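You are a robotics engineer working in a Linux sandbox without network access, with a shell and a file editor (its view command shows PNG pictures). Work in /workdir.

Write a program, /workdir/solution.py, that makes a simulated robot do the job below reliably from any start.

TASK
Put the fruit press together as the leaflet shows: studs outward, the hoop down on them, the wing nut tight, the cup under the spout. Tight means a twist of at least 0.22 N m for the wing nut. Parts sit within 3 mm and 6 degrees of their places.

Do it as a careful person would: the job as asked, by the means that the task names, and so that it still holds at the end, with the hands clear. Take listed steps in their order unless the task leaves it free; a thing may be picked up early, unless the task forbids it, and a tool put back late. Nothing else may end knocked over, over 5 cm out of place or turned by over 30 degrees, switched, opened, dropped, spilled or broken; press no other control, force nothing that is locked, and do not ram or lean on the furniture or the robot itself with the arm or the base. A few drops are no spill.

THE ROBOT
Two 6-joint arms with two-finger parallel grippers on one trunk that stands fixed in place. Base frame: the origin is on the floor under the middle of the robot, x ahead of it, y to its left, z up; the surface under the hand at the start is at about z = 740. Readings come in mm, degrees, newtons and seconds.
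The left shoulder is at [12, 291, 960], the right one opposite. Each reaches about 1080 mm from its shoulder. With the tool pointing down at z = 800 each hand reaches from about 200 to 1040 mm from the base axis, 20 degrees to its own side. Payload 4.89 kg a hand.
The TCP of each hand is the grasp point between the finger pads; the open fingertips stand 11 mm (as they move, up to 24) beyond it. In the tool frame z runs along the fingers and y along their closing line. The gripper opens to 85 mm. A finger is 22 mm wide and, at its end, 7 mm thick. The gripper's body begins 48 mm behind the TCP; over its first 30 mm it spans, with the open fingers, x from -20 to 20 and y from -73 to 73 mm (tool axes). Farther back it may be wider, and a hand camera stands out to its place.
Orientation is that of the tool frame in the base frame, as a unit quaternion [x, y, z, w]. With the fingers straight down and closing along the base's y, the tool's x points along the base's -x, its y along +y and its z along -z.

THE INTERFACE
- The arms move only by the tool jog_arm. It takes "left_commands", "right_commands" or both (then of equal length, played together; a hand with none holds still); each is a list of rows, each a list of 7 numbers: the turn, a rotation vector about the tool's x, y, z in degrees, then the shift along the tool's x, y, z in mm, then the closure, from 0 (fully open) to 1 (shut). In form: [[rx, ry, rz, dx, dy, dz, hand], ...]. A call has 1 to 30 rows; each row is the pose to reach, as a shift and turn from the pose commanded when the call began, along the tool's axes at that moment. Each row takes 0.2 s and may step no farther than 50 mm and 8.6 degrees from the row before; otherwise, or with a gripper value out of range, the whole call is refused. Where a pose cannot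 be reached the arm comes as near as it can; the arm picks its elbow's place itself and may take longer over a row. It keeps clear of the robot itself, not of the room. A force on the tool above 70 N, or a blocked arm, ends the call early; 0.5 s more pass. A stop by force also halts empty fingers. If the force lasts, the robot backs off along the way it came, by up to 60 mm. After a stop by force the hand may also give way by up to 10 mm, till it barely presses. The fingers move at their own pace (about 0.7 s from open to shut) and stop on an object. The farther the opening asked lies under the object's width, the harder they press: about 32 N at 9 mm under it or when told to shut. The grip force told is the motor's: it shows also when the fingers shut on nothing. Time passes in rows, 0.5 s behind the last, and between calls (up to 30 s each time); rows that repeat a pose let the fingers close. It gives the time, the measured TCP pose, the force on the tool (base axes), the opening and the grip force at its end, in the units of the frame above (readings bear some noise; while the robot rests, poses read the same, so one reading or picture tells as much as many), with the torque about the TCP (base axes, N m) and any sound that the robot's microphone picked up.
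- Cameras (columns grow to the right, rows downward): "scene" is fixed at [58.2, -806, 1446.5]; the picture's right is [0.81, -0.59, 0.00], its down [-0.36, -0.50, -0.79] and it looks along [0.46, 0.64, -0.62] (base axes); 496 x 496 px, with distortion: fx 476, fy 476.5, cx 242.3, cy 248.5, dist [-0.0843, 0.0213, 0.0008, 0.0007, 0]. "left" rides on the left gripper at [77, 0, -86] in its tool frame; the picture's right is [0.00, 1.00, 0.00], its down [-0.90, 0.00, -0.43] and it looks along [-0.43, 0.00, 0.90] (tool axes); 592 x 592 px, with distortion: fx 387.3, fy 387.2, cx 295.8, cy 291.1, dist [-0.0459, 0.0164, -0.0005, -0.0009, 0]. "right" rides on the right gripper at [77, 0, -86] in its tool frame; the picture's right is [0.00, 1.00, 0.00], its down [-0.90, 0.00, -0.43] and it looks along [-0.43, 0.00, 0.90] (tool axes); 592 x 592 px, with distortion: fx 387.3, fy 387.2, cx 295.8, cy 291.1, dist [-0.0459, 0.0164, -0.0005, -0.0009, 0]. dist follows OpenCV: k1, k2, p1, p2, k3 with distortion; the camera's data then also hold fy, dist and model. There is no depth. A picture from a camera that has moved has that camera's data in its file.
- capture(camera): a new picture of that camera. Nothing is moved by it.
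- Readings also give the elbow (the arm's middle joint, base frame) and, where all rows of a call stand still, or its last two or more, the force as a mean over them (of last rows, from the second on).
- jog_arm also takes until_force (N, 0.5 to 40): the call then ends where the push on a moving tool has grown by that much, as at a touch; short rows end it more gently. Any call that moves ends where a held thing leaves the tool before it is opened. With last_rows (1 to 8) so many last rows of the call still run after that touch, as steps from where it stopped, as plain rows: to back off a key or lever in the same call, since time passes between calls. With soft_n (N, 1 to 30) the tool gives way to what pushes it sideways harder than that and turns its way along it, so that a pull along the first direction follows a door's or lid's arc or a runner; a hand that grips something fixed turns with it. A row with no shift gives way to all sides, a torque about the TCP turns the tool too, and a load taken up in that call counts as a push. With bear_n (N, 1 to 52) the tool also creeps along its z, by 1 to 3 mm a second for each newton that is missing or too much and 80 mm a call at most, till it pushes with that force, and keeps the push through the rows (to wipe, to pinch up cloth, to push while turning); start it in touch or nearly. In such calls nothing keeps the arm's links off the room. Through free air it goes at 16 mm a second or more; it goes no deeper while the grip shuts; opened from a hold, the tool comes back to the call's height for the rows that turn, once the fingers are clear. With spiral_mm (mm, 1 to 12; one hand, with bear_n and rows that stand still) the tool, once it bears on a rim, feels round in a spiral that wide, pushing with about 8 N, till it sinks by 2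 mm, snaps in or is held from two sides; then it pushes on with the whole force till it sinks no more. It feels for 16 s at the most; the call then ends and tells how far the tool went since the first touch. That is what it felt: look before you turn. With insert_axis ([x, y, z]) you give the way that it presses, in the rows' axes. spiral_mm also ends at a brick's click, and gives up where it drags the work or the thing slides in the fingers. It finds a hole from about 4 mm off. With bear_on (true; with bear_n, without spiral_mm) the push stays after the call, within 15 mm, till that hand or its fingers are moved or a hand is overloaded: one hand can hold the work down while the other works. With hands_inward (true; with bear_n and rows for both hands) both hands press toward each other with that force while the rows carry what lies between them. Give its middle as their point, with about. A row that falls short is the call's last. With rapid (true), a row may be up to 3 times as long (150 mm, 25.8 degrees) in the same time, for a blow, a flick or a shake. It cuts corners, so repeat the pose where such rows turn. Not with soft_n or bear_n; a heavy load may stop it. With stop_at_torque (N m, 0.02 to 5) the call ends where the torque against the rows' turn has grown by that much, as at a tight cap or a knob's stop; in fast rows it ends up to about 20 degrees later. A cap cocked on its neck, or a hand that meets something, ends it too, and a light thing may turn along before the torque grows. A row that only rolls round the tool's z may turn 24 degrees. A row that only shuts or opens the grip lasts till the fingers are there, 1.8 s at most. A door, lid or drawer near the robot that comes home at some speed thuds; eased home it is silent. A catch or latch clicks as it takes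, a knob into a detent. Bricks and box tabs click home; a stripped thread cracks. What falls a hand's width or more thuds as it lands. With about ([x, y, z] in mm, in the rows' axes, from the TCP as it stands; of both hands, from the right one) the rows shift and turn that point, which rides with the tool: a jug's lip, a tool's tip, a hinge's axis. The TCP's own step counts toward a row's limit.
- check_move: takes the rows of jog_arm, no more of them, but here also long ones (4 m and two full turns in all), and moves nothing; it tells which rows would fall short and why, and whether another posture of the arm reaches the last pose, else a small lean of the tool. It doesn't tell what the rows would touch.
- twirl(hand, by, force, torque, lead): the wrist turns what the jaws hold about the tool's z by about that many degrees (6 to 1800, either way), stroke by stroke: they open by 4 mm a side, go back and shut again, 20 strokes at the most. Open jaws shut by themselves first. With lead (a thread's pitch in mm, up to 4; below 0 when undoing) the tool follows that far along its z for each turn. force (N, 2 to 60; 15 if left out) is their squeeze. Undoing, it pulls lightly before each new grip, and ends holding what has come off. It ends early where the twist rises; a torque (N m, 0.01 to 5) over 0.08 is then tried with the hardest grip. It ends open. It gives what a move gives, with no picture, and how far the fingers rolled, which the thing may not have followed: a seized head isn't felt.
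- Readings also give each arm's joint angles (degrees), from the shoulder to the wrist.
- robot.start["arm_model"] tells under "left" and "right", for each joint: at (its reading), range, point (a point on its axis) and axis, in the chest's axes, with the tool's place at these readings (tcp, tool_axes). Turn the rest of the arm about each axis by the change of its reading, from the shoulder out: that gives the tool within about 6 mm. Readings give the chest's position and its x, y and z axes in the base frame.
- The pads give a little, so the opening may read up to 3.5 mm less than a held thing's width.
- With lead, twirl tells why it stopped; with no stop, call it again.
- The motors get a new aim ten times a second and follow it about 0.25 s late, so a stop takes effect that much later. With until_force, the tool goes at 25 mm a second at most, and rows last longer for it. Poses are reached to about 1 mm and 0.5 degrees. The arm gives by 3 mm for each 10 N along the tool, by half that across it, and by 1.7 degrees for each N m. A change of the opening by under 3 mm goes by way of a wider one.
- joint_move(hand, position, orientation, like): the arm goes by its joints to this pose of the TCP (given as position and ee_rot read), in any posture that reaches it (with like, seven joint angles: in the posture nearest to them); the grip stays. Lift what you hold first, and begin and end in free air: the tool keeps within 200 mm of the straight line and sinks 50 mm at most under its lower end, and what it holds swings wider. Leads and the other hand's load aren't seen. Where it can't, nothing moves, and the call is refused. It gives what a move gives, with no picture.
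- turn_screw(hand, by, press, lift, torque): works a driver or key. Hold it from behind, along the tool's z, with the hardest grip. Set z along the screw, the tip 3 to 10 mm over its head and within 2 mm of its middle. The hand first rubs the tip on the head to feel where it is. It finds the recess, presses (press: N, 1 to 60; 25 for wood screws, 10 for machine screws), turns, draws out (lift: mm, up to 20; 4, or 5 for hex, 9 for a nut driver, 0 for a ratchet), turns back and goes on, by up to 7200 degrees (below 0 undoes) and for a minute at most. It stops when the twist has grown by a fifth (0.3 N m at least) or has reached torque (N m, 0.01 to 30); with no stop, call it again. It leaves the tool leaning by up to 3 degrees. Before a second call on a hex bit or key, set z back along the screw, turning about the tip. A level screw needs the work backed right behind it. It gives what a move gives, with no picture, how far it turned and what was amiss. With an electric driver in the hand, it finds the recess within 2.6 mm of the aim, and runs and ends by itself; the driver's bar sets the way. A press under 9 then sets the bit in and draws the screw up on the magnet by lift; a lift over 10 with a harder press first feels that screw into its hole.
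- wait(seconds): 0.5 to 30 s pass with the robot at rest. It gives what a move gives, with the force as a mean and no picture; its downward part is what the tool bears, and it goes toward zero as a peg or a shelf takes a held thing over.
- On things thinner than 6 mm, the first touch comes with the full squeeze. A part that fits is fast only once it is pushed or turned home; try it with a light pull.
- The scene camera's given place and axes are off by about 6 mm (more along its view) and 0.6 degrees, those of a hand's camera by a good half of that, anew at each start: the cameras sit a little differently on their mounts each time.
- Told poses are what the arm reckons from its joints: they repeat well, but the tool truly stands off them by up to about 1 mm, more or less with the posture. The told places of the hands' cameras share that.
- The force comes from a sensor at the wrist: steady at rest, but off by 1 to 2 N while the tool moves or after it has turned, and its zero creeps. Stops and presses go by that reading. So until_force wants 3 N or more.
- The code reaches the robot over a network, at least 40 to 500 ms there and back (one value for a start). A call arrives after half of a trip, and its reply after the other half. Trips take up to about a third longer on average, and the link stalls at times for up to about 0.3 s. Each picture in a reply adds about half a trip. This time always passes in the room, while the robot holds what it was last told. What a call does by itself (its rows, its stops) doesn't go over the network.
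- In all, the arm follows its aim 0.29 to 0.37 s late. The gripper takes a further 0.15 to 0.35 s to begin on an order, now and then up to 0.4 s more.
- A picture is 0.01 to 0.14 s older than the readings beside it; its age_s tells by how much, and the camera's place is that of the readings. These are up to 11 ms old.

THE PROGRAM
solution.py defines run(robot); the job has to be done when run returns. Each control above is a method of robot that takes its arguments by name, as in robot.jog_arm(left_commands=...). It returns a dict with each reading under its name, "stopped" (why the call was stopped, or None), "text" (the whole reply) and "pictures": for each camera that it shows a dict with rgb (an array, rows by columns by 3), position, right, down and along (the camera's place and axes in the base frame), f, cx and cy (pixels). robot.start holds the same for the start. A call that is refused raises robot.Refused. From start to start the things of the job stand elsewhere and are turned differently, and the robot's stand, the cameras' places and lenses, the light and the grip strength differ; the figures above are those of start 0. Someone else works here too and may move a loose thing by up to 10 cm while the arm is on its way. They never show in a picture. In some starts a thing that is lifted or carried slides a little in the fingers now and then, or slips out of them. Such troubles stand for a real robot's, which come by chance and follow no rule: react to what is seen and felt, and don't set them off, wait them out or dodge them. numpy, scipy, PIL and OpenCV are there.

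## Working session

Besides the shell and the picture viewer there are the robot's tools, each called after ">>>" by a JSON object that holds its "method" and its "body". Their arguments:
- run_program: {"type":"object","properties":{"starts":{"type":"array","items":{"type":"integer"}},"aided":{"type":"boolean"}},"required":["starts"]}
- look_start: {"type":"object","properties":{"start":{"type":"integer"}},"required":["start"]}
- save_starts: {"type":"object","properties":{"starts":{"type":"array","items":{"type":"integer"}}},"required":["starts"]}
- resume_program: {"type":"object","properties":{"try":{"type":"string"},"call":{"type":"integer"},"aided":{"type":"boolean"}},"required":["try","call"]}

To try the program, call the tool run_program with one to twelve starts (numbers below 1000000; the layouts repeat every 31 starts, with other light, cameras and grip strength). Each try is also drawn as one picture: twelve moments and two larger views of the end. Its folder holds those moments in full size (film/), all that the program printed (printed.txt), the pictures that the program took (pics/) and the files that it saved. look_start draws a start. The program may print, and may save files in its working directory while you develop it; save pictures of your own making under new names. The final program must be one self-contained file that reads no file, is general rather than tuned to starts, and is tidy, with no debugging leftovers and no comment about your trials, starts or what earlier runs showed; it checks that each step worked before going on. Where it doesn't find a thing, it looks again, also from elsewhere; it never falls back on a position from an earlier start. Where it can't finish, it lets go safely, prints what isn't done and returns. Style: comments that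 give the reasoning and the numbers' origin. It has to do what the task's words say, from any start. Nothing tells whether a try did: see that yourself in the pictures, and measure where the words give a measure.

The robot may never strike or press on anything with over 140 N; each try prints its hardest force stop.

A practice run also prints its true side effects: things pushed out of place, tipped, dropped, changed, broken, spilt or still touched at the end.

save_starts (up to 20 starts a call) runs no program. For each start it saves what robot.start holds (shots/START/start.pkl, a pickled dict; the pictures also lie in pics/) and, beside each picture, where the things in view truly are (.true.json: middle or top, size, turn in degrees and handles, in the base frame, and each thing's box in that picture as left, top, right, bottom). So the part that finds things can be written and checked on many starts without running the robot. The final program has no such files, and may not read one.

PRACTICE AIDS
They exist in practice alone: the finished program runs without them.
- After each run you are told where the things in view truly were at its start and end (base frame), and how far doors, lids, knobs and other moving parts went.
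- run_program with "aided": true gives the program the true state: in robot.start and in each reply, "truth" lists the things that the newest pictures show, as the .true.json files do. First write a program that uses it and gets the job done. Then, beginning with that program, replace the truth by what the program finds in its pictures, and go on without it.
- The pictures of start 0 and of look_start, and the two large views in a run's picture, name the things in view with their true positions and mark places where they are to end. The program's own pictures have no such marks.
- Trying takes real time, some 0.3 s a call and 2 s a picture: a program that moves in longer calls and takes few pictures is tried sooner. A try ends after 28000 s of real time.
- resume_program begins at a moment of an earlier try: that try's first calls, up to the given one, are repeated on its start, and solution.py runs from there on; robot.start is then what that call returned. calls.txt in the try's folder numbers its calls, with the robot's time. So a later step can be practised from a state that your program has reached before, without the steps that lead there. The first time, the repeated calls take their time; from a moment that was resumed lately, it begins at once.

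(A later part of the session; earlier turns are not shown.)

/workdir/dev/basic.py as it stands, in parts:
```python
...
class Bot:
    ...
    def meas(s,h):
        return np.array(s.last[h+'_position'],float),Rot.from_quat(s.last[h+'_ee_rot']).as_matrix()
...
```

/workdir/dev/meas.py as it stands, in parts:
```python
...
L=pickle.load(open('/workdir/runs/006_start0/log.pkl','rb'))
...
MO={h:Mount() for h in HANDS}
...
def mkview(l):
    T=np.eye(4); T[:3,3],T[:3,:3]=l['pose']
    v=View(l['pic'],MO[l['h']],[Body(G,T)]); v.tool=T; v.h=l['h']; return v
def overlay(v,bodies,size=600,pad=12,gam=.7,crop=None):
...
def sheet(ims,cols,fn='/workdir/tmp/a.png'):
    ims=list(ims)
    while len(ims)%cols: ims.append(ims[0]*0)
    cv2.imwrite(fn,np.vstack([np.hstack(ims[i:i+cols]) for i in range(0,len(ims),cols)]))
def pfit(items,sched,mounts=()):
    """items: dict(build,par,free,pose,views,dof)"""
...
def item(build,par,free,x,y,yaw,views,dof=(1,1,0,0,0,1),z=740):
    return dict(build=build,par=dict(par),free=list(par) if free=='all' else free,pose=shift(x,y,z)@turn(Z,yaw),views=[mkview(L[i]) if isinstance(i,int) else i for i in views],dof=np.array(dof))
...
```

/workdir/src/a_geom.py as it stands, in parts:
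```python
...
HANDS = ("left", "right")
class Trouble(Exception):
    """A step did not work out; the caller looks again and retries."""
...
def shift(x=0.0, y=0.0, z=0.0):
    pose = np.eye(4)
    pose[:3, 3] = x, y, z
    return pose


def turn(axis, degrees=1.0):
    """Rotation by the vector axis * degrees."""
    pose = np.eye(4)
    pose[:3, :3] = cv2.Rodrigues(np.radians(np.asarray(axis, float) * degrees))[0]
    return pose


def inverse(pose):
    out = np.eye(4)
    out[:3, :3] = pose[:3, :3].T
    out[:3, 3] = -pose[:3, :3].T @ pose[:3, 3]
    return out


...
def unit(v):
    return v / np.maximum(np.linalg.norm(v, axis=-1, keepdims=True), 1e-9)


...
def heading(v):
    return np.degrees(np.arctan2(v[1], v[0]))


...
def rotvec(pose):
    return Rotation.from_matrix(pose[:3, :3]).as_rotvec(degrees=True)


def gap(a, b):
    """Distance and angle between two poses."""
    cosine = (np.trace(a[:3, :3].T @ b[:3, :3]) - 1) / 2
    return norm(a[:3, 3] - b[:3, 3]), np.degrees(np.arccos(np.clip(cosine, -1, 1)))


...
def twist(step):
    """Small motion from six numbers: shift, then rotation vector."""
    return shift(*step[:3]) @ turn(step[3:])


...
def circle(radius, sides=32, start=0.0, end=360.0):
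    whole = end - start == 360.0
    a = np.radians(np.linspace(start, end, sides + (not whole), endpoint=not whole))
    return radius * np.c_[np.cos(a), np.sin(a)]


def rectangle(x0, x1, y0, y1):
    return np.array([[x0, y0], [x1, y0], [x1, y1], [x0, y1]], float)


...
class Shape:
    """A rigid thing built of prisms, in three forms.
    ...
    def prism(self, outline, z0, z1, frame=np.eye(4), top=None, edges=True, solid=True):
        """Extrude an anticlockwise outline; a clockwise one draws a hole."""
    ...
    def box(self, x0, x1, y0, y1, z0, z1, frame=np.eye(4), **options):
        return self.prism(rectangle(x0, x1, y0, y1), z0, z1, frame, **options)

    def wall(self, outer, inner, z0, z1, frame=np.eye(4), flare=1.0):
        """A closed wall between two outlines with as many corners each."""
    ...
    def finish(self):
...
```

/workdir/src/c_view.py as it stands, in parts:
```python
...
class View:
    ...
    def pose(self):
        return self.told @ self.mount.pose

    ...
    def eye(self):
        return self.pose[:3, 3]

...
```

View /workdir/tmp/a.png

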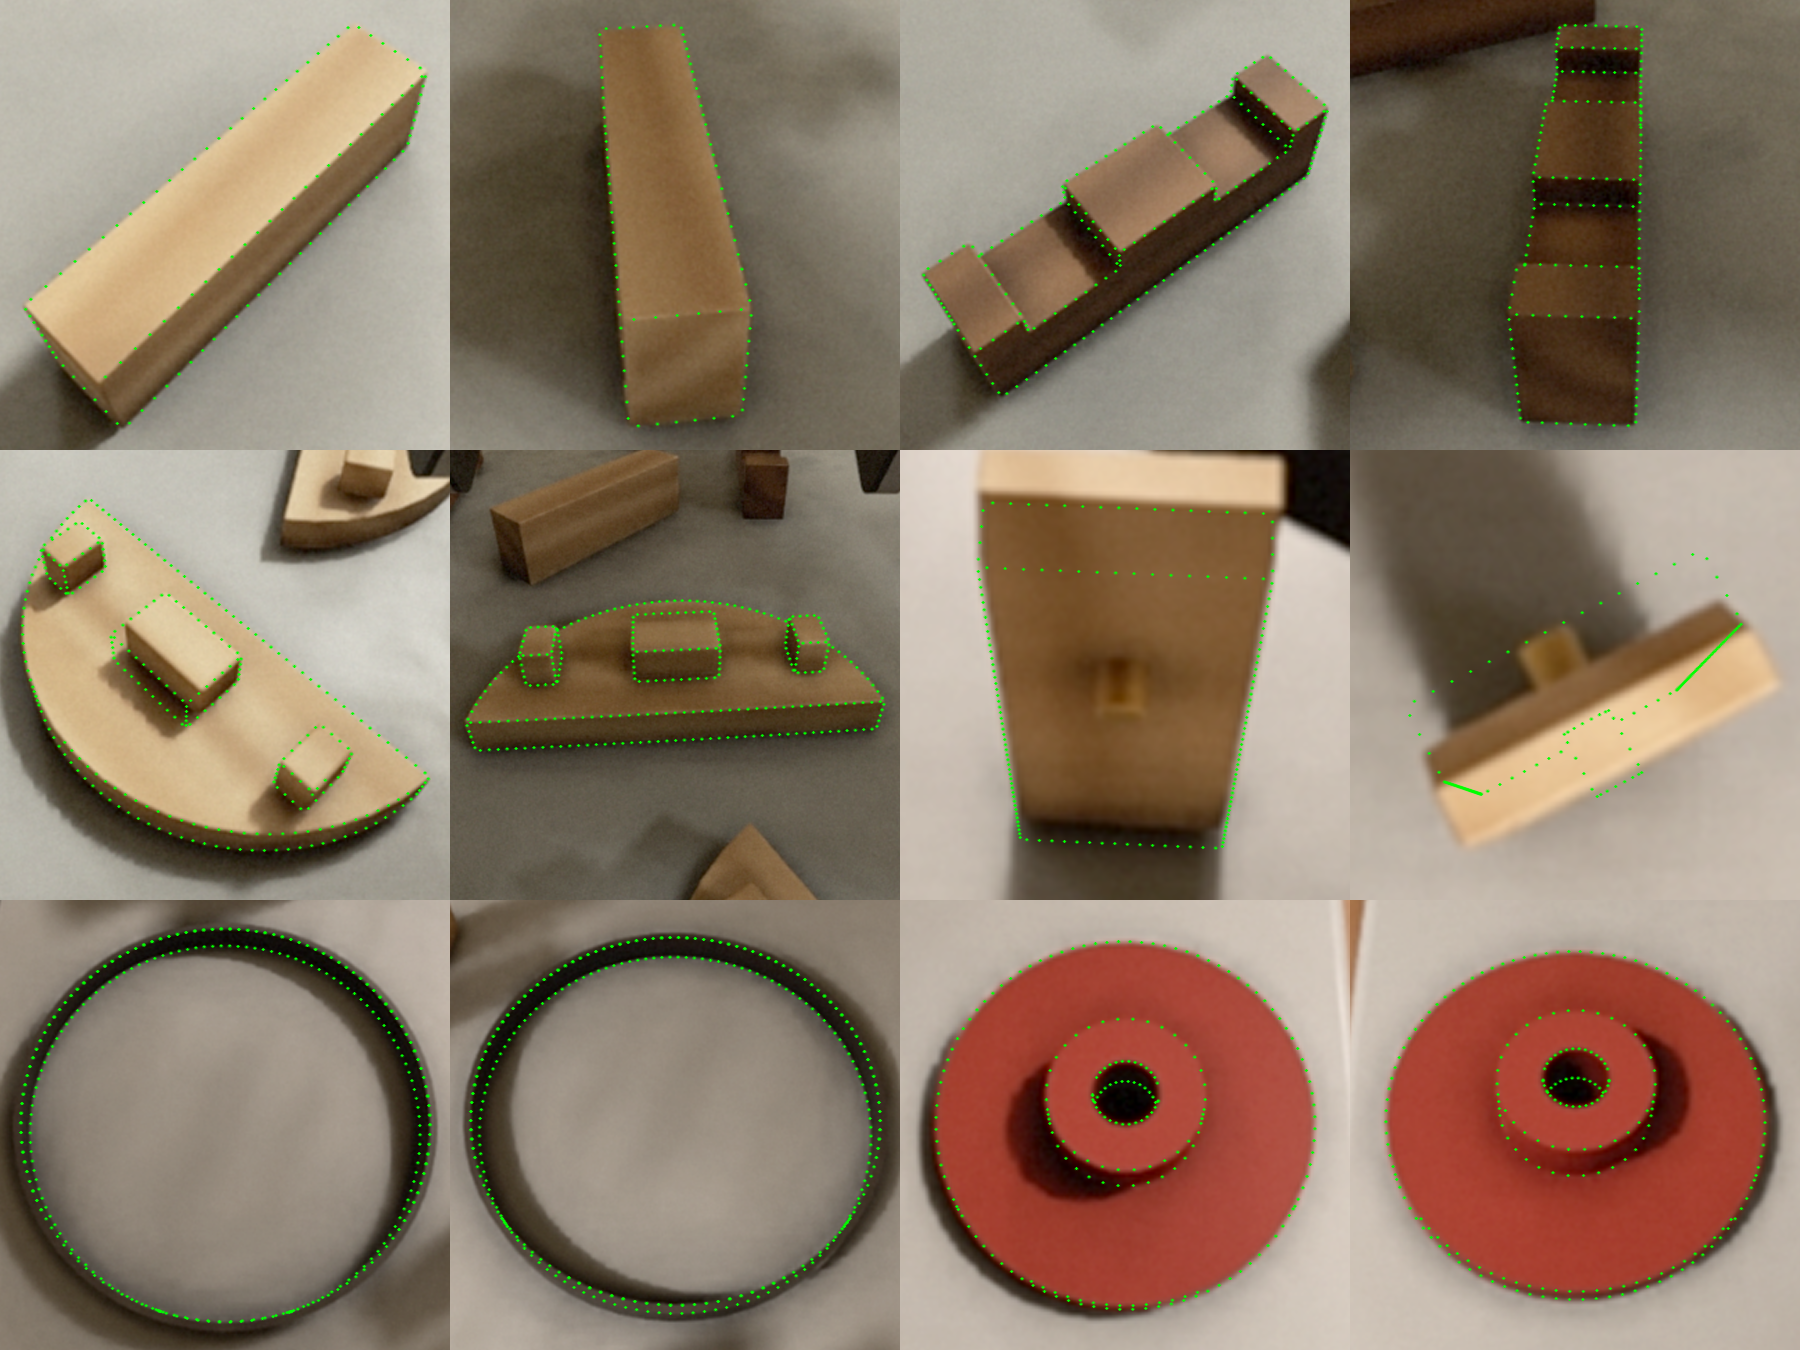

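```bash
cd /workdir; cat >> dev/meas.py <<'E'
def press(fl=58,rim=72,ro=108,ri=104,rb=53,sr=79,sw=17.5,st=5.5,wt=2.5,sh=72,rl=64,rw=5,rh=66,pr=6,ph=170,x0=-116,x1=192,yw=116,bh=12,cx=150,co=28,ci=24,ch=15,sx=132,so=11,si=9,sph=66):
    s=Shape(6).wall(circle(ro,64),circle(ri,64),rb,rim).prism(circle(ri,32),rb,fl,edges=False)
    for k in range(10):
        s.wall(rectangle(-sw-wt,sw+wt,-st-wt,st+wt),rectangle(-sw,sw,-st,st),fl,sh,turn(Z,36*k)@shift(0,sr))
    s.box(-rl,rl,-rw,rw,fl,rh).prism(circle(pr,24),rh,ph).box(x0,x1,-yw,yw,0,bh).wall(circle(co,32),circle(ci,32),bh,ch,shift(cx))
    s.box(ro,sx,si,so,rb,sph).box(ro,sx,-so,-si,rb,sph).box(ro,sx,-si,si,rb,fl,edges=False)
    return s.finish()
def rack(l=112,w=44,t=10,h=22,a=15,b=20,c=33,d=38,rl=110):
    s=Shape(6).box(-l,l,-w,w,0,t)
    for y0,y1 in((a,b),(c,d),(-b,-a),(-d,-c)): s.box(-rl,rl,y0,y1,t,h)
    return s.finish()
import inspect
def dflt(f): return {k:v.default for k,v in inspect.signature(f).parameters.items()}
E
cat > tmp/t.py <<'E'
exec(open('/workdir/dev/meas.py').read())
from scipy.optimize import least_squares
MO['left'].pose=np.eye(4)
V=[mkview(L[i]) for i in list(range(8))+[10,16,20]]
sift=cv2.SIFT_create(); F=[sift.detectAndCompute(cv2.cvtColor(v.rgb,cv2.COLOR_RGB2GRAY),None) for v in V]
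pairs=[]
for i in range(len(V)):
  for j in range(i):
    ms=[a for a,b in cv2.BFMatcher().knnMatch(F[i][1],F[j][1],k=2) if a.distance<.75*b.distance]
    pairs.append([i,j,np.array([F[i][0][m.queryIdx].pt for m in ms])-.25,np.array([F[j][0][m.trainIdx].pt for m in ms])-.25])
def res(x,split=False):
    MO['left'].pose=twist(x[:6]); out=[]; v=V[0]
    K=np.array([[v.focal[0]+x[6],0,v.middle[0]+x[7]],[0,v.focal[1]+x[6],v.middle[1]+x[8]],[0,0,1]])
    ray=lambda v,p: unit(np.c_[cv2.undistortPoints(p[:,None],K,v.lens)[:,0],np.ones(len(p))])@v.pose[:3,:3].T
    for i,j,a,b in pairs:
        if not len(a): out.append(np.zeros(0)); continue
        ra,rb=ray(V[i],a),ray(V[j],b); n=unit(np.cross(V[j].eye-V[i].eye,ra)); out.append(np.sum(n*rb,1)*387)
    return out if split else np.concatenate(out)
x=np.zeros(9)
for th in (12,3,1.5):
    for p,r in zip(pairs,res(x,True)): k=abs(r)<th; p[2],p[3]=p[2][k],p[3][k]
    x[:6]=least_squares(lambda y:res(np.r_[y,0,0,0]),x[:6],loss='cauchy',f_scale=.5).x; print(x.round(2),len(res(x)),np.median(abs(res(x))))
y=least_squares(res,x,loss='cauchy',f_scale=.5).x; print(y.round(2),np.median(abs(res(y))))
res(x)
its2=[item(stave,dict(sz=58,sr=3,sl=8),[],369-3.6,95-1.8,-63,range(12,18)),item(hoop,dict(ri=88,ro=91),'all',614,289,0,range(18,22),(1,1,0,0,0,0)),item(plate,dict(R=40,t=6,r=16,ri=6.8),'all',362,-8,0,range(8,12),(1,1,0,0,0,0))]
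pfit(its2,[6,4,3,3,2]); its2[0]['free']=['sz','sr','sl']
pfit(its2,[4,3,3,2],[MO['left']])
pickle.dump({h:MO[h].pose for h in HANDS},open('/workdir/tmp/mo.pkl','wb'))
p=item(press,dflt(press),[],591,-38,-87,range(8))
pfit([p],[8,6,4]); p['free']=list(p['par']); pfit([p],[5,4,3])
r=item(rack,dflt(rack),[],410,260,90,range(22,26)); pfit([r],[16,12,8]); r['free']=list(r['par']); pfit([r],[6,4,3])
sheet([overlay(p['views'][k],[p['body']],750,crop=[591,-70,790,190]) for k in (2,3,7)]+[overlay(r['views'][2],[r['body']],750)],2)
E
time python3 tmp/t.py
```

```text
[ 1.62  2.96  1.14 -0.03  0.1  -0.12  0.    0.    0.  ] 2027 0.2946730791284452
[ 1.64  2.96  1.16 -0.03  0.1  -0.12  0.    0.    0.  ] 1833 0.25948890727363444
[ 1.62  2.94  1.26 -0.03  0.1  -0.12  0.    0.    0.  ] 1773 0.24993693448151366
[ 1.57  3.15  2.62  0.09  0.1  -0.1  -2.02 -0.04 -0.87] 0.2339218717862307
stave [365.84  93.45 740.     0.    -0.   -63.54] {'sz': 58.0, 'sr': 3.0, 'sl': 8.0} [(0.63, 0.3), (0.35, 0.37), (0.4, 0.31), (0.61, 0.26), (0.48, 0.4), (0.38, 0.31)]
hoop [613.99 288.94 740.    -0.    -0.    -0.  ] {'ri': 87.54, 'ro': 90.54} [(0.8, 0.29), (0.77, 0.3), (0.72, 0.35), (0.73, 0.34)]
plate [362.18  -7.52 740.    -0.    -0.    -0.  ] {'R': 39.85, 't': 5.7, 'r': 16.05, 'ri': 6.67} [(0.75, 0.43), (0.9, 0.27), (0.9, 0.18), (0.82, 0.27)]
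stave [365.94  93.28 740.     0.    -0.   -62.95] {'sz': 59.08, 'sr': 3.11, 'sl': 8.58} [(0.65, 0.33), (0.37, 0.5), (0.45, 0.4), (0.65, 0.37), (0.57, 0.57), (0.44, 0.38)]
hoop [613.98 289.1  740.    -0.    -0.    -0.  ] {'ri': 87.97, 'ro': 91.0} [(0.83, 0.26), (0.78, 0.28), (0.74, 0.36), (0.76, 0.27)]
plate [362.14  -7.37 740.    -0.    -0.    -0.  ] {'R': 40.15, 't': 5.49, 'r': 16.15, 'ri': 6.73} [(0.82, 0.27), (0.92, 0.22), (0.89, 0.24), (0.83, 0.25)]
mount [ 1.7   2.82 -0.16 -0.08  0.2  -0.48]
press [591.13 -38.72 740.    -0.    -0.   -86.64] {'fl': 58.0, 'rim': 72.0, 'ro': 108.0, 'ri': 104.0, 'rb': 53.0, 'sr': 79.0, 'sw': 17.5, 'st': 5.5, 'wt': 2.5, 'sh': 72.0, 'rl': 64.0, 'rw': 5.0, 'rh': 66.0, 'pr': 6.0, 'ph': 170.0, 'x0': -116.0, 'x1': 192.0, 'yw': 116.0, 'bh': 12.0, 'cx': 150.0, 'co': 28.0, 'ci': 24.0, 'ch': 15.0, 'sx': 132.0, 'so': 11.0, 'si': 9.0, 'sph': 66.0} [(0.34, 0.85), (0.29, 0.97), (0.35, 0.9), (0.27, 0.99), (0.32, 0.87), (0.31, 0.9), (0.29, 0.89), (0.26, 0.93)]
press [590.95 -38.81 740.    -0.    -0.   -86.69] {'fl': 59.24, 'rim': 72.08, 'ro': 108.01, 'ri': 104.35, 'rb': 54.19, 'sr': 79.16, 'sw': 17.46, 'st': 5.54, 'wt': 2.53, 'sh': 72.54, 'rl': 65.3, 'rw': 5.05, 'rh': 68.18, 'pr': 5.77, 'ph': 169.8, 'x0': -116.84, 'x1': 191.44, 'yw': 115.63, 'bh': 14.35, 'cx': 150.63, 'co': 27.69, 'ci': 24.51, 'ch': 16.1, 'sx': 135.33, 'so': 10.66, 'si': 8.9, 'sph': 66.47} [(0.36, 1.1), (0.33, 1.15), (0.37, 1.11), (0.33, 1.12), (0.34, 1.12), (0.34, 1.19), (0.32, 1.14), (0.31, 1.11)]
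rack [412.15 251.64 740.    -0.     0.    90.23] {'l': 112.0, 'w': 44.0, 't': 10.0, 'h': 22.0, 'a': 15.0, 'b': 20.0, 'c': 33.0, 'd': 38.0, 'rl': 110.0} [(0.41, 1.36), (0.5, 1.24), (0.32, 1.5), (0.49, 1.21)]
rack [413.06 252.3  740.    -0.     0.    90.37] {'l': 112.29, 'w': 45.65, 't': 9.4, 'h': 18.22, 'a': 13.71, 'b': 19.1, 'c': 33.34, 'd': 38.73, 'rl': 113.04} [(0.78, 0.33), (0.68, 0.64), (0.56, 0.44), (0.67, 0.54)]
real	0m21.279s
user	0m23.015s
sys	0m0.680s
```

View /workdir/tmp/a.png

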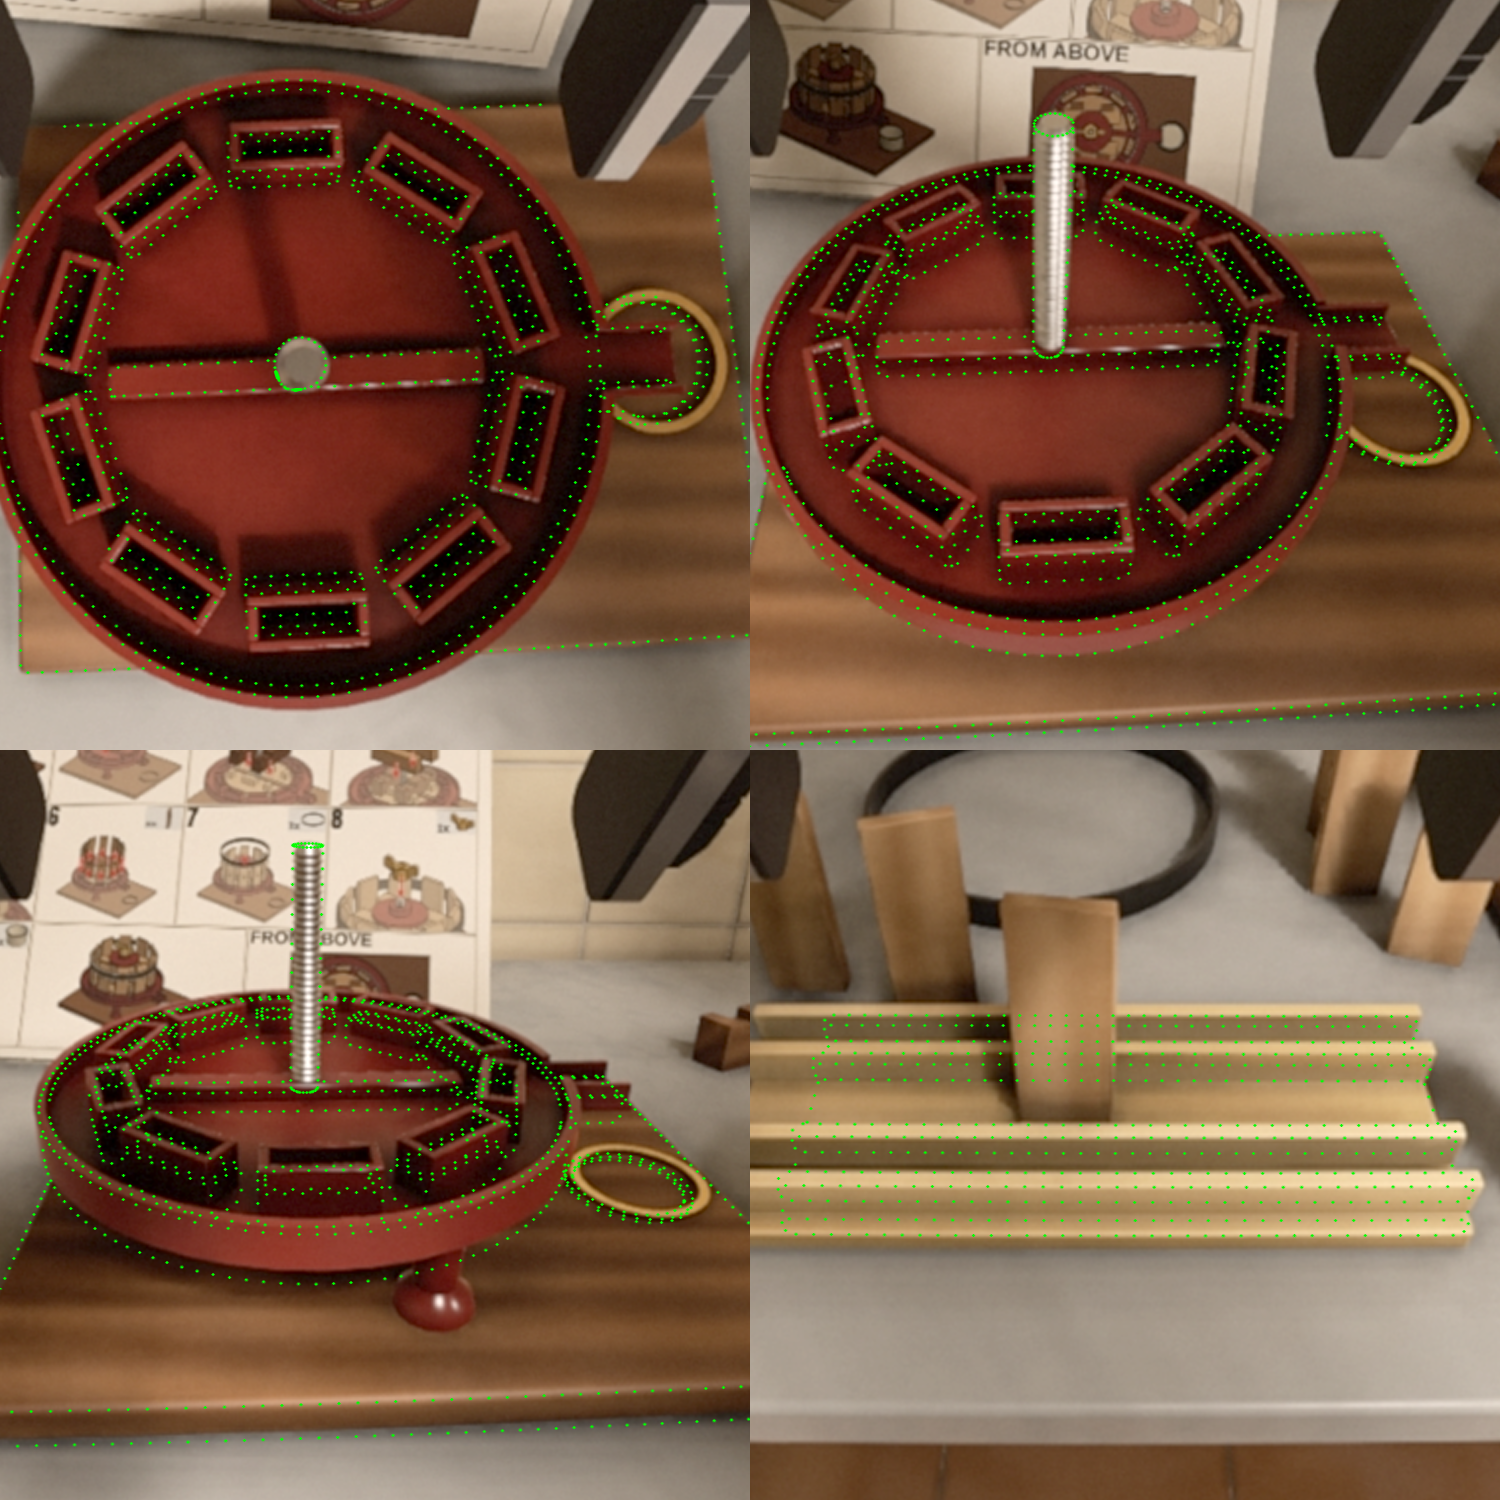

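```bash
cd /workdir; cat > tmp/t.py <<'E'
exec(open('/workdir/dev/meas.py').read())
MO['left'].pose=twist(np.array([ 1.62,  2.94,  0.6, -0.03,  0.1,  -0.12]))
p=item(press,{**dflt(press),**dict(fl=63,rim=77,ro=112,ri=108,rb=58,sr=78,sh=78,rh=70,cx=154,co=30,ci=26,bh=16,ch=17,sx=142,sph=70,rl=66,rw=6,so=12,si=10)},[],591,-38.7,-86.7,range(8))
pfit([p],[6,4]); p['free']=list(p['par']); pfit([p],[6,5,4,4,3,3,3,2,2],[MO['left']])
r=item(rack,dict(l=125,w=46,t=10,h=24,a=14,b=19,c=33.5,d=38.5,rl=123),[],413,265,90.4,range(22,26)); pfit([r],[8,4]); r['free']=list(r['par']); pfit([r],[6,4,4,3,3])
s=item(stave,dflt(stave),'all',365.8,93.4,-63.3,range(12,18)); pfit([s],[6,5,4,4,3,3])
b=item(board,dict(R=69,c=7,t=14,h=28,h2=28,a=14.6,b=41.5,e=52,y0=22.5,y1=37.5,y2=22.5,y3=37.5),'all',460.7,-368.2,-86,range(32,37)); pfit([b],[4,3,3,2])
c=item(cup,dflt(cup),'all',370,-209,0,range(47,51),(1,1,0,0,0,0)); pfit([c],[8,6,4,3,3,2])
def nut(r=14,ri=6.5,h=24,t=3,e=27,zt=34,zb=4,zo=18,xi=18,zi=20):
    s=Shape(2).wall(circle(r,32),circle(ri,32),0,h)
    o=np.array([[r-1,zb],[e,zo],[e,zt],[xi,zt],[r-1,zi]])
    for k in (0,180): s.prism(o,-t,t,turn(Z,k)@turn(X,90))
    return s.finish()
n=item(nut,dflt(nut),[],368,-291,-10,[47,48,49,50,32,36],(1,1,0,0,0,1)); pfit([n],[20,12,8,6]); n['free']=list(n['par']); pfit([n],[6,5,4,3,3])
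A=np.hstack([overlay(p['views'][k],[p['body']],800,crop=[591,-70,790,170]) for k in (3,7)])
B=np.hstack([overlay(it['views'][k],[it['body']],400) for it,k in ((r,2),(s,2),(s,3),(c,3))])
C=np.hstack([overlay(it['views'][k],[it['body']],400) for it,k in ((n,0),(n,1),(n,2),(n,3))])
cv2.imwrite('tmp/a.png',np.vstack([A,B,C]))
pickle.dump({h:MO[h].pose for h in HANDS},open('/workdir/tmp/mo.pkl','wb'))
E
time python3 tmp/t.py
```

```text
press [591.36 -37.9  740.     0.     0.   -87.05] {'fl': 63.0, 'rim': 77.0, 'ro': 112.0, 'ri': 108.0, 'rb': 58.0, 'sr': 78.0, 'sw': 17.5, 'st': 5.5, 'wt': 2.5, 'sh': 78.0, 'rl': 66.0, 'rw': 6.0, 'rh': 70.0, 'pr': 6.0, 'ph': 170.0, 'x0': -116.0, 'x1': 192.0, 'yw': 116.0, 'bh': 16.0, 'cx': 154.0, 'co': 30.0, 'ci': 26.0, 'ch': 17.0, 'sx': 142.0, 'so': 12.0, 'si': 10.0, 'sph': 70.0} [(0.34, 0.94), (0.36, 0.87), (0.33, 0.98), (0.35, 0.88), (0.32, 0.92), (0.33, 0.95), (0.39, 0.83), (0.36, 0.92)]
press [590.8  -39.88 740.     0.    -0.   -87.24] {'fl': 65.18, 'rim': 76.36, 'ro': 109.25, 'ri': 105.14, 'rb': 61.13, 'sr': 78.0, 'sw': 19.44, 'st': 6.96, 'wt': -0.03, 'sh': 82.04, 'rl': 65.14, 'rw': 5.89, 'rh': 72.13, 'pr': 5.99, 'ph': 170.8, 'x0': -116.2, 'x1': 187.45, 'yw': 114.3, 'bh': 16.72, 'cx': 152.01, 'co': 29.94, 'ci': 25.73, 'ch': 20.03, 'sx': 134.84, 'so': 12.47, 'si': 9.86, 'sph': 73.41} [(0.65, 0.34), (0.65, 0.3), (0.75, 0.29), (0.61, 0.34), (0.68, 0.32), (0.65, 0.32), (0.57, 0.36), (0.61, 0.37)]
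mount [ 1.7   1.93  2.2  -0.25  0.11 -0.11]
rack [412.98 266.02 740.    -0.     0.    90.  ] {'l': 125.0, 'w': 46.0, 't': 10.0, 'h': 24.0, 'a': 14.0, 'b': 19.0, 'c': 33.5, 'd': 38.5, 'rl': 123.0} [(0.58, 0.8), (0.49, 0.88), (0.48, 0.64), (0.58, 0.74)]
rack [412.86 264.93 740.    -0.     0.    90.01] {'l': 123.98, 'w': 45.3, 't': 9.58, 'h': 25.35, 'a': 13.57, 'b': 18.42, 'c': 32.85, 'd': 37.42, 'rl': 124.44} [(0.79, 0.36), (0.64, 0.65), (0.57, 0.5), (0.69, 0.45)]
stave [366.56  93.7  740.     0.    -0.   -63.33] {'w': 31.28, 't': 9.47, 'h': 97.77, 'sz': 62.93, 'sr': 2.77, 'sl': 6.64} [(0.68, 0.44), (0.57, 0.35), (0.76, 0.42), (0.73, 0.32), (0.56, 0.61), (0.63, 0.57)]
board [ 460.72 -368.22  740.      0.     -0.    -86.01] {'R': 68.99, 'c': 6.97, 't': 13.7, 'h': 27.5, 'h2': 27.51, 'a': 14.64, 'b': 41.57, 'e': 52.03, 'y0': 22.19, 'y1': 37.5, 'y2': 22.45, 'y3': 37.51} [(0.74, 0.31), (0.64, 0.41), (0.84, 0.27), (0.65, 0.37), (0.8, 0.31)]
cup [ 369.77 -208.95  740.      0.     -0.      0.  ] {'ro': 24.84, 'ri': 20.43, 'h': 34.21, 'fl': 1.06} [(0.63, 0.4), (0.53, 0.39), (0.6, 0.33), (0.54, 0.4)]
nut [ 365.79 -293.43  740.     -0.     -0.    -10.25] {'r': 14.0, 'ri': 6.5, 'h': 24.0, 't': 3.0, 'e': 27.0, 'zt': 34.0, 'zb': 4.0, 'zo': 18.0, 'xi': 18.0, 'zi': 20.0} [(0.2, 1.25), (0.29, 1.27), (0.13, 1.35), (0.16, 1.27), (0.18, 1.17), (0.1, 1.66)]
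nut [ 366.38 -294.31  740.     -0.     -0.    -11.36] {'r': 13.69, 'ri': 7.83, 'h': 23.31, 't': 1.5, 'e': 27.23, 'zt': 32.24, 'zb': 2.68, 'zo': 16.24, 'xi': 19.18, 'zi': 22.59} [(0.23, 0.72), (0.35, 0.71), (0.23, 0.63), (0.26, 0.59), (0.23, 0.67), (0.15, 0.75)]
real	1m24.436s
user	1m25.391s
sys	0m2.301s
```

View /workdir/tmp/a.png

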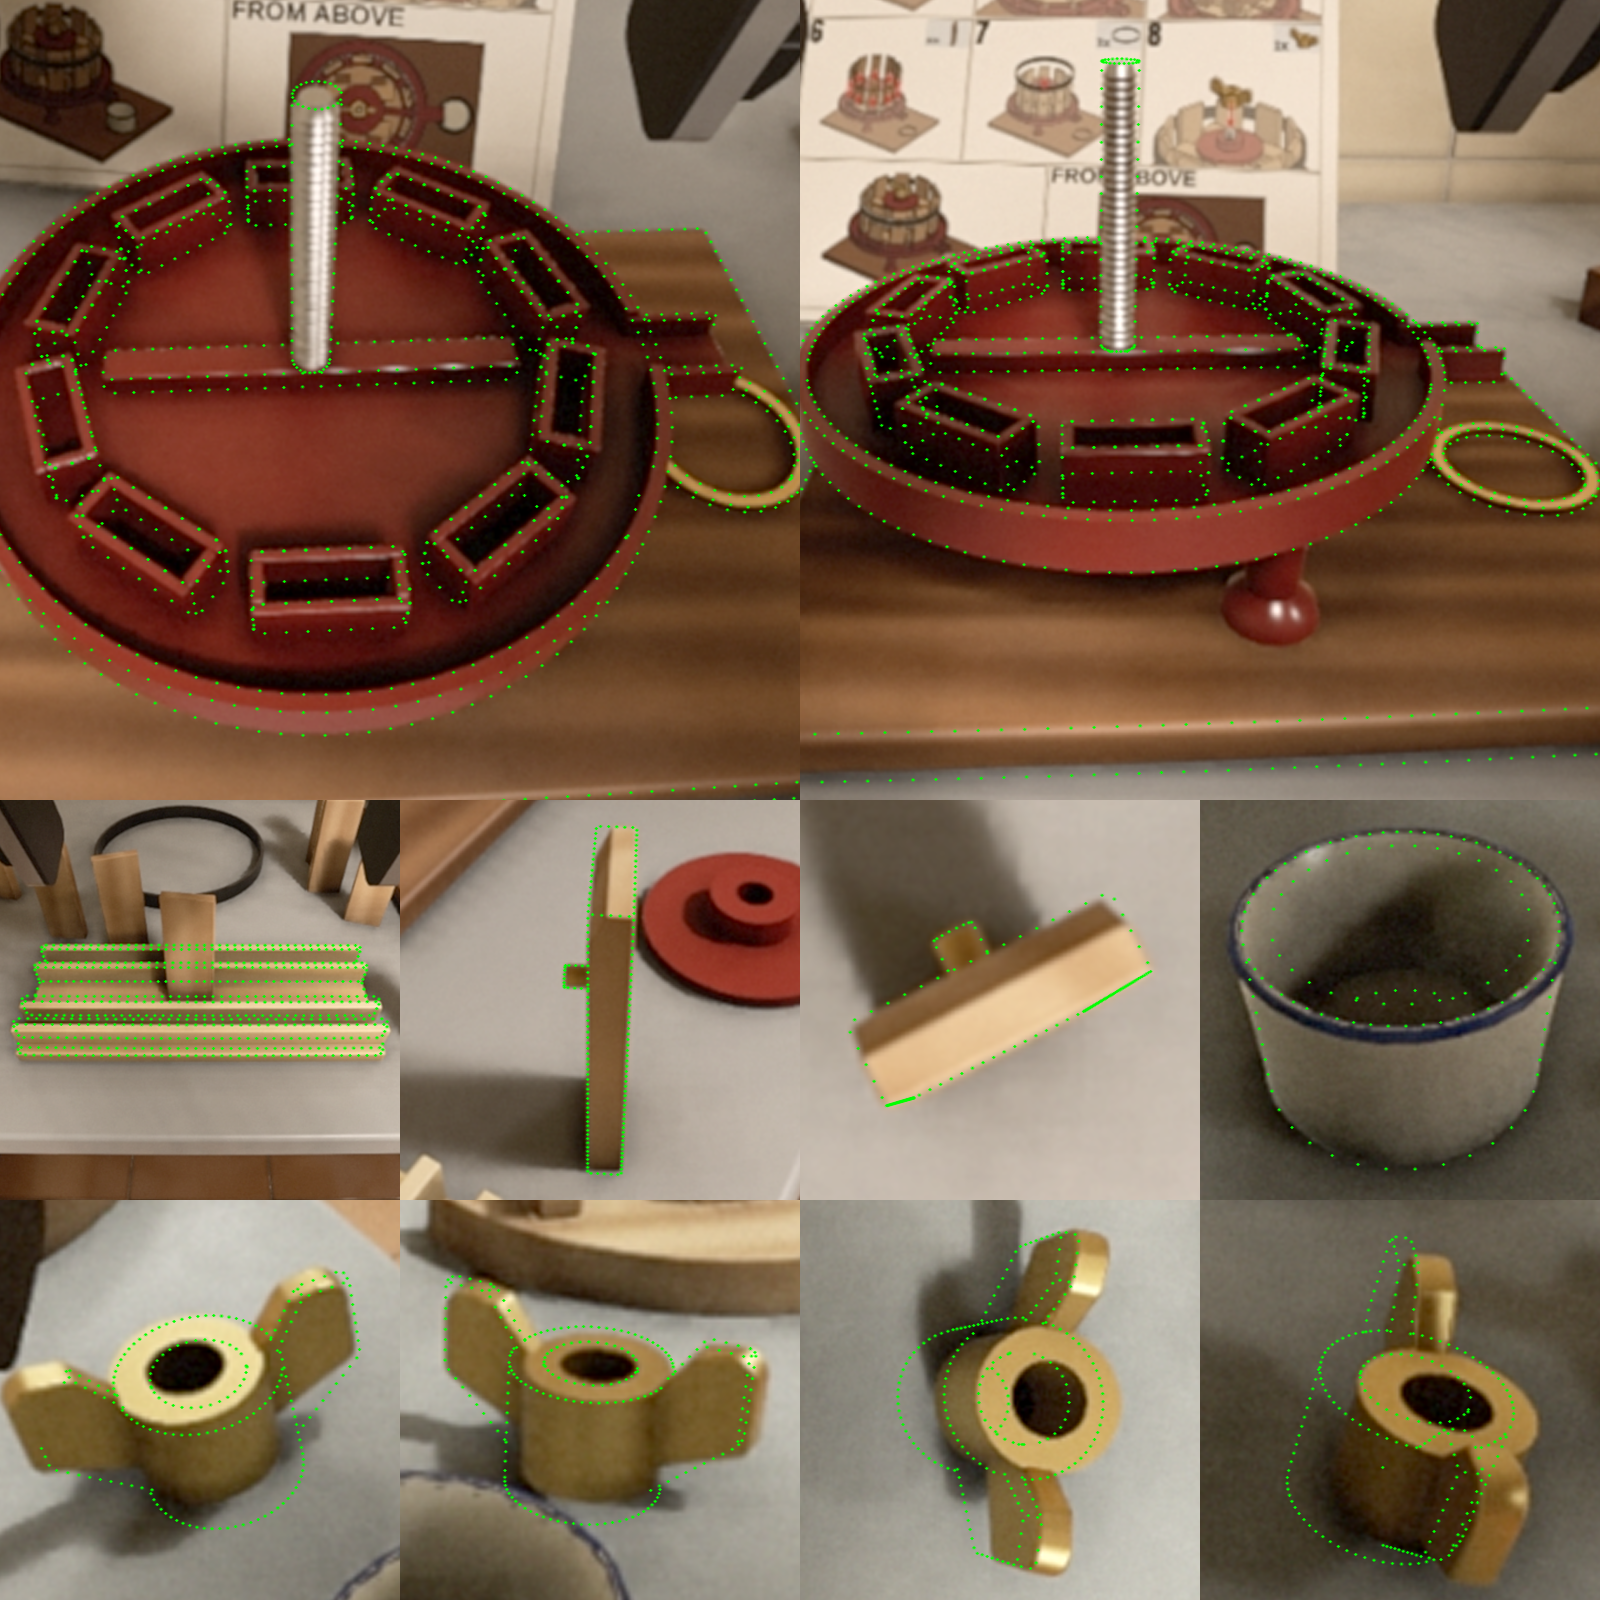

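```bash
cd /workdir; cat > dev/arm0.py <<'E'
import time,pickle
DOWN=turn(Y,180)
UPPER_ARM,FOREARM,WRIST_LINK,TOOL_LENGTH,WRIST_OFFSET=425.,392.2,100.,242.,134.
class Arm:
    def __init__(s,robot,name):
        s.robot,s.name=robot,name; s.side=1 if name=='left' else -1
        s.base=np.array([60,420*s.side,960.]); s.read(robot.start); s.aim=s.pose; s.closure=0.
    def read(s,r):
        s.r=r; s.pose=shift(*r[s.name+'_position']); s.pose[:3,:3]=Rotation.from_quat(r[s.name+'_ee_rot']).as_matrix(); s.width=r[s.name+'_width']
    def posture(s,pose):
        w=pose[:3,3]-TOOL_LENGTH*pose[:3,2]-s.base
        out=np.sqrt(max(w[0]**2+w[1]**2-WRIST_OFFSET**2,1.))
        pan=heading(w)+s.side*np.degrees(np.arctan2(WRIST_OFFSET,out))
        pitch,lean,roll=Rotation.from_matrix((turn(Z,-pan)@pose@DOWN)[:3,:3]).as_euler('YXZ',degrees=True)
        p=np.radians(pitch)
        return np.array([pan,out-WRIST_LINK*np.cos(p),w[2]+WRIST_LINK*np.sin(p),pitch,lean,roll])
    def tool(s,q):
        return shift(*s.base)@turn(Z,q[0])@shift(q[1],-s.side*WRIST_OFFSET,q[2])@turn(Y,q[3])@shift(WRIST_LINK)@turn(X,q[4])@turn(Z,q[5])@DOWN@shift(z=TOOL_LENGTH)
    def rows(s,poses):
        return [[float(x) for x in (*rotvec(d),*d[:3,3],s.closure)] for d in (inverse(s.aim)@p for p in poses)]
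    def jog(s,poses,v=False,**kw):
        s.read(s.robot.jog_arm(**{s.name+'_commands':s.rows(poses)},**kw)); s.aim=poses[-1]
        d,a=gap(s.aim,s.pose)
        if v: print(s.name,s.aim[:3,3].round(1),(s.pose[:3,3]-s.aim[:3,3]).round(2),rotvec(s.pose@inverse(s.aim)).round(2),s.r[s.name+'_wrist_force'],s.width,s.r['clock'])
        if s.r['stopped'] or d>3 or a>2:
            print('OFF',d,a,s.r['text'].split('chest axes')[1][60:]); s.aim=s.pose
            if 'until_force' not in kw: raise Trouble('off')
    def go(s,pose,v=False,hold=1):
        a,b=s.posture(s.aim),s.posture(pose)
        for n in range(1,200):
            ps=[s.tool(a+(b-a)*k/n) for k in range(n+1)]
            if all(g[0]<48 and g[1]<8.3 for g in map(gap,ps,ps[1:])): break
        ps=ps[1:]+[pose]*hold
        for i in range(0,len(ps),30): s.jog(ps[i:i+30],v)
    def check(s,pose):
        a,b=s.posture(s.aim),s.posture(pose)
        return s.robot.check_move(**{s.name+'_commands':s.rows([s.tool(a+(b-a)*k/3) for k in (1,2,3)])})['text']
def viewpose(t,dist,yaw,pitch):
    return shift(*t)@turn(Z,yaw)@turn(Y,-pitch)@shift(z=dist)@turn(Y,15)@DOWN@shift(-77,0,86)
E
cat > dev/e3.py <<'E'
def run(robot):
    L,R=Arm(robot,'left'),Arm(robot,'right'); t0=time.time(); log=[]
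    def shot(tag,a):
        r=robot.capture(camera=a.name); log.append(dict(tag=tag,h=a.name,pic=r['pictures'][a.name],pose=(a.pose[:3,3],a.pose[:3,:3]),w=a.width,L=L.pose,R=R.pose,wl=L.width,wr=R.width))
    print(L.posture(L.pose),gap(L.tool(L.posture(L.pose)),L.pose))
    L.go(shift(450,400,1050)@DOWN)
    for rad in (225,260,300):
        for tilt in (0,-20,20):
            for roll in (0,90,-90,160):
                p=shift(60+rad,420,845)@DOWN; pan=L.posture(p)[0]
                p=shift(60+rad,420,845)@turn(Z,pan)@turn(Y,tilt)@turn(Z,roll)@DOWN; q=L.posture(p)
                print(rad,tilt,roll,round(np.hypot(q[1],q[2])),L.check(p).replace('\n','|')[:230])
    for d in (805,810,814,817):
        print(d,L.check(L.tool(np.array([0,np.sqrt(d*d-200**2),200,0,0,0])))[:200])
    print('REAL',time.time()-t0)
    R.go(shift(450,-600,950)@DOWN,1); R.go(shift(450,-600,800)@DOWN,1)
    for d in ([0,0,0],[0,0,0],[.3,0,0],[.3,0,0],[.3,0,0],[0,.5,0],[0,-.5,0],[0,0,-1],[0,0,1],[2,0,0],[-2,0,0],[0,0,-10],[0,0,10],[0,0,30],[0,0,-30],[0,0,30],[0,0,-30]):
        R.go(shift(*d)@R.aim,1)
    for g in (0,.3,.5,.75,1):
        R.closure=g; R.go(shift(450,-600,775)@DOWN,1,4)
        R.jog([shift(450,-600,775-3*k)@DOWN for k in range(1,11)],1,until_force=4)
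        R.jog([R.aim]*3,1)
    R.closure=0
    R.go(shift(500,-450,1000)@DOWN,1)
    R.go(shift(600,-330,1080)@DOWN,1)
    L.go(viewpose([600,-330,1160],400,-80,80),1); shot('hand',L)
    R.go(shift(600,-330,1080)@turn(Z,-80)@DOWN,1); shot('hand',L)
    for g in (.45,.7,.9):
        R.closure=g; R.go(R.aim,1,4); shot('hand',L)
    pickle.dump(log,open('log.pkl','wb'))
    R.closure=0; R.go(shift(500,-550,1080)@DOWN,1)
    for t,d,y,p in (([820,-20,860],420,-70,60),([820,-20,860],420,0,40),([820,80,870],250,0,40)):
        L.go(viewpose(t,d,y,p),1); shot('leaf',L)
    L.go(shift(450,400,1050)@DOWN)
    for t,d,y,p in (([820,-80,860],420,80,60),):
        R.go(viewpose(t,d,y,p),1); shot('leaf',R)
    pickle.dump(log,open('log.pkl','wb'))
    print('REAL',time.time()-t0)
E
cat src/a_geom.py dev/arm0.py dev/e3.py > solution.py
```

```text
(no output)
```

>>> {"method": "run_program", "body": {"starts": [0]}}

```text
start 0: the program ran to its end; ended at 100 s after 97 calls; force stops 0; side effects: none; picture: runs/007_start0/film.png
truly, at the start (base frame, mm): press base middle [593.0, -76.0, 825.0], turned -87.0 degrees; basket stave middle [357.0, 451.0, 789.0], turned -99.0 degrees; basket stave middle [471.0, 326.0, 789.0], turned 106.0 degrees; basket stave middle [505.0, 118.0, 789.0], turned -107.0 degrees; basket stave middle [610.0, 137.0, 789.0], turned 114.0 degrees; basket stave middle [369.0, 95.0, 789.0], turned 117.0 degrees; basket stave middle [412.0, 271.0, 799.0], turned 82.0 degrees; basket stave middle [418.0, 476.0, 789.0], turned -116.0 degrees; basket stave middle [550.0, 458.0, 789.0], turned 70.0 degrees; basket stave middle [558.0, 143.0, 789.0], turned 87.0 degrees; basket stave middle [492.0, 382.0, 789.0], turned 85.0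 degrees; iron hoop middle [614.0, 289.0, 748.0], turned -91.0 degrees; half round board middle [356.0, -401.0, 754.0], turned 35.0 degrees; notched block middle [790.0, -361.0, 757.0], turned 26.0 degrees; plain block middle [609.0, -321.0, 757.0], turned -130.0 degrees; half round board middle [499.0, -365.0, 754.0], turned -86.0 degrees
truly, at the end (base frame, mm): press base middle [593.0, -76.0, 825.0], turned -87.0 degrees; basket stave middle [357.0, 451.0, 789.0], turned -99.0 degrees; basket stave middle [471.0, 326.0, 789.0], turned 106.0 degrees; basket stave middle [505.0, 118.0, 789.0], turned -107.0 degrees; basket stave middle [610.0, 137.0, 789.0], turned 114.0 degrees; basket stave middle [369.0, 95.0, 789.0], turned 117.0 degrees; basket stave middle [412.0, 271.0, 799.0], turned 82.0 degrees; basket stave middle [418.0, 476.0, 789.0], turned -116.0 degrees; basket stave middle [550.0, 458.0, 789.0], turned 70.0 degrees; basket stave middle [558.0, 143.0, 789.0], turned 87.0 degrees; basket stave middle [492.0, 382.0, 789.0], turned 85.0 degrees; iron hoop middle [614.0, 289.0, 748.0], turned -91.0 degrees; half round board middle [356.0, -401.0, 754.0], turned 35.0 degrees; notched block middle [790.0, -361.0, 757.0], turned 26.0 degrees; plain block middle [609.0, -321.0, 757.0], turned -130.0 degrees; half round board middle [499.0, -365.0, 754.0], turned -86.0 degrees
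as far along as the tool got
right [ 449.8 -600.1  758.9] [0.  0.  0.1] [-0.11  0.    0.  ] [0.1, -0.2, 1.1] 59.1 46.5
right [ 450. -600.  775.] [-0.2 -0.1  0.1] [0. 0. 0.] [-0.4, 0.5, -0.2] 42.3 48.4
right [ 450. -600.  745.] [-0.4  0.  17. ] [0. 0. 0.] [-0.2, -0.5, 1.3] 42.3 50.4
OFF 17.00470523119998 0.0 d in row 7 (right hand): the force on the tool changed by as much as was asked; the commanded pose now lies on the row's line, as far along as the tool got
right [ 449.6 -600.   762. ] [0.  0.1 0. ] [0. 0. 0.] [-0.4, -0.6, 0.5] 42.3 51.8
right [ 450. -600.  775.] [-0.1 -0.1  0. ] [0. 0. 0.] [-0.5, -0.8, 0.3] 21.3 53.7
right [ 450. -600.  745.] [ 0.1 -0.2 19.1] [0. 0. 0.] [0.4, 0.2, 1.5] 21.3 55.5
OFF 19.10130885567795 0.0 d in row 6 (right hand): the force on the tool changed by as much as was asked; the commanded pose now lies on the row's line, as far along as the tool got
right [ 450.1 -600.2  764.1] [-0.1  0.   0. ] [0. 0. 0.] [0.0, 0.6, 0.9] 21.3 57.0
right [ 450. -600.  775.] [-0.2  0.   0. ] [0. 0. 0.] [0.4, 0.4, -0.1] 0.0 58.8
right [ 450. -600.  745.] [-0.1  0.3 18.6] [0. 0. 0.] [0.3, -0.5, 1.6] 0.0 60.6
OFF 18.60268797781656 0.0 d in row 6 (right hand): the force on the tool changed by as much as was asked; the commanded pose now lies on the row's line, as far along as the tool got
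right [ 449.9 -599.7  763.6] [0. 0. 0.] [0. 0. 0.] [0.0, -0.4, 0.6] 0.0 62.1
right [ 500. -450. 1000.] [ 0.   0.  -0.2] [0.11 0.   0.  ] [-0.7, -0.1, 0.6] 84.8 64.4
right [ 600. -330. 1080.] [0.  0.8 0. ] [0.11 0.11 0.  ] [-0.3, -0.4, 0.3] 84.8 66.2
left [ 550.8  -50.9 1262.9] [-0.08  0.47  0.4 ] [0.1  0.07 0.06] [-2.0, -1.3, 2.4] 85.1 69.9
right [ 600. -330. 1080.] [-0.5  0.2  0. ] [ 0.   0.  -0.1] [2.9, -1.1, 4.4] 84.8 73.1
right [ 600. -330. 1080.] [-0.5  0.2  0. ] [ 0.    0.   -0.02] [2.9, -0.8, 4.6] 46.8 75.9
right [ 600. -330. 1080.] [-0.5  0.2  0. ] [ 0.    0.   -0.02] [2.7, -0.8, 4.4] 26.0 78.4
right [ 600. -330. 1080.] [-0.5  0.2  0. ] [ 0.   0.  -0.1] [2.9, -0.9, 4.7] 8.1 80.8
right [ 500. -550. 1080.] [-0.2  0.1 -0.2] [0. 0. 0.] [-0.1, -0.4, 0.2] 85.1 84.1
left [ 735.   213.5 1063.6] [ 0.48 -0.39 -0.24] [-0.05 -0.28  0.21] [-1.4, -2.0, 1.7] 85.1 87.0
left [ 656.2  -20.  1136.3] [ 0.14 -0.3   0.56] [0.22 0.04 0.05] [-0.7, 0.7, -0.1] 85.1 90.7
left [ 765.4   80.  1016.1] [ 0.27 -0.3   0.19] [ 0.14  0.04 -0.09] [-1.1, 0.1, 0.5] 85.1 93.0
right [ 776.9 -324.7 1063.6] [ 0.05 -0.    0.26] [-0.01 -0.25 -0.21] [-2.3, -0.6, -1.3] 85.1 100.1
REAL 107.7153468132019
```

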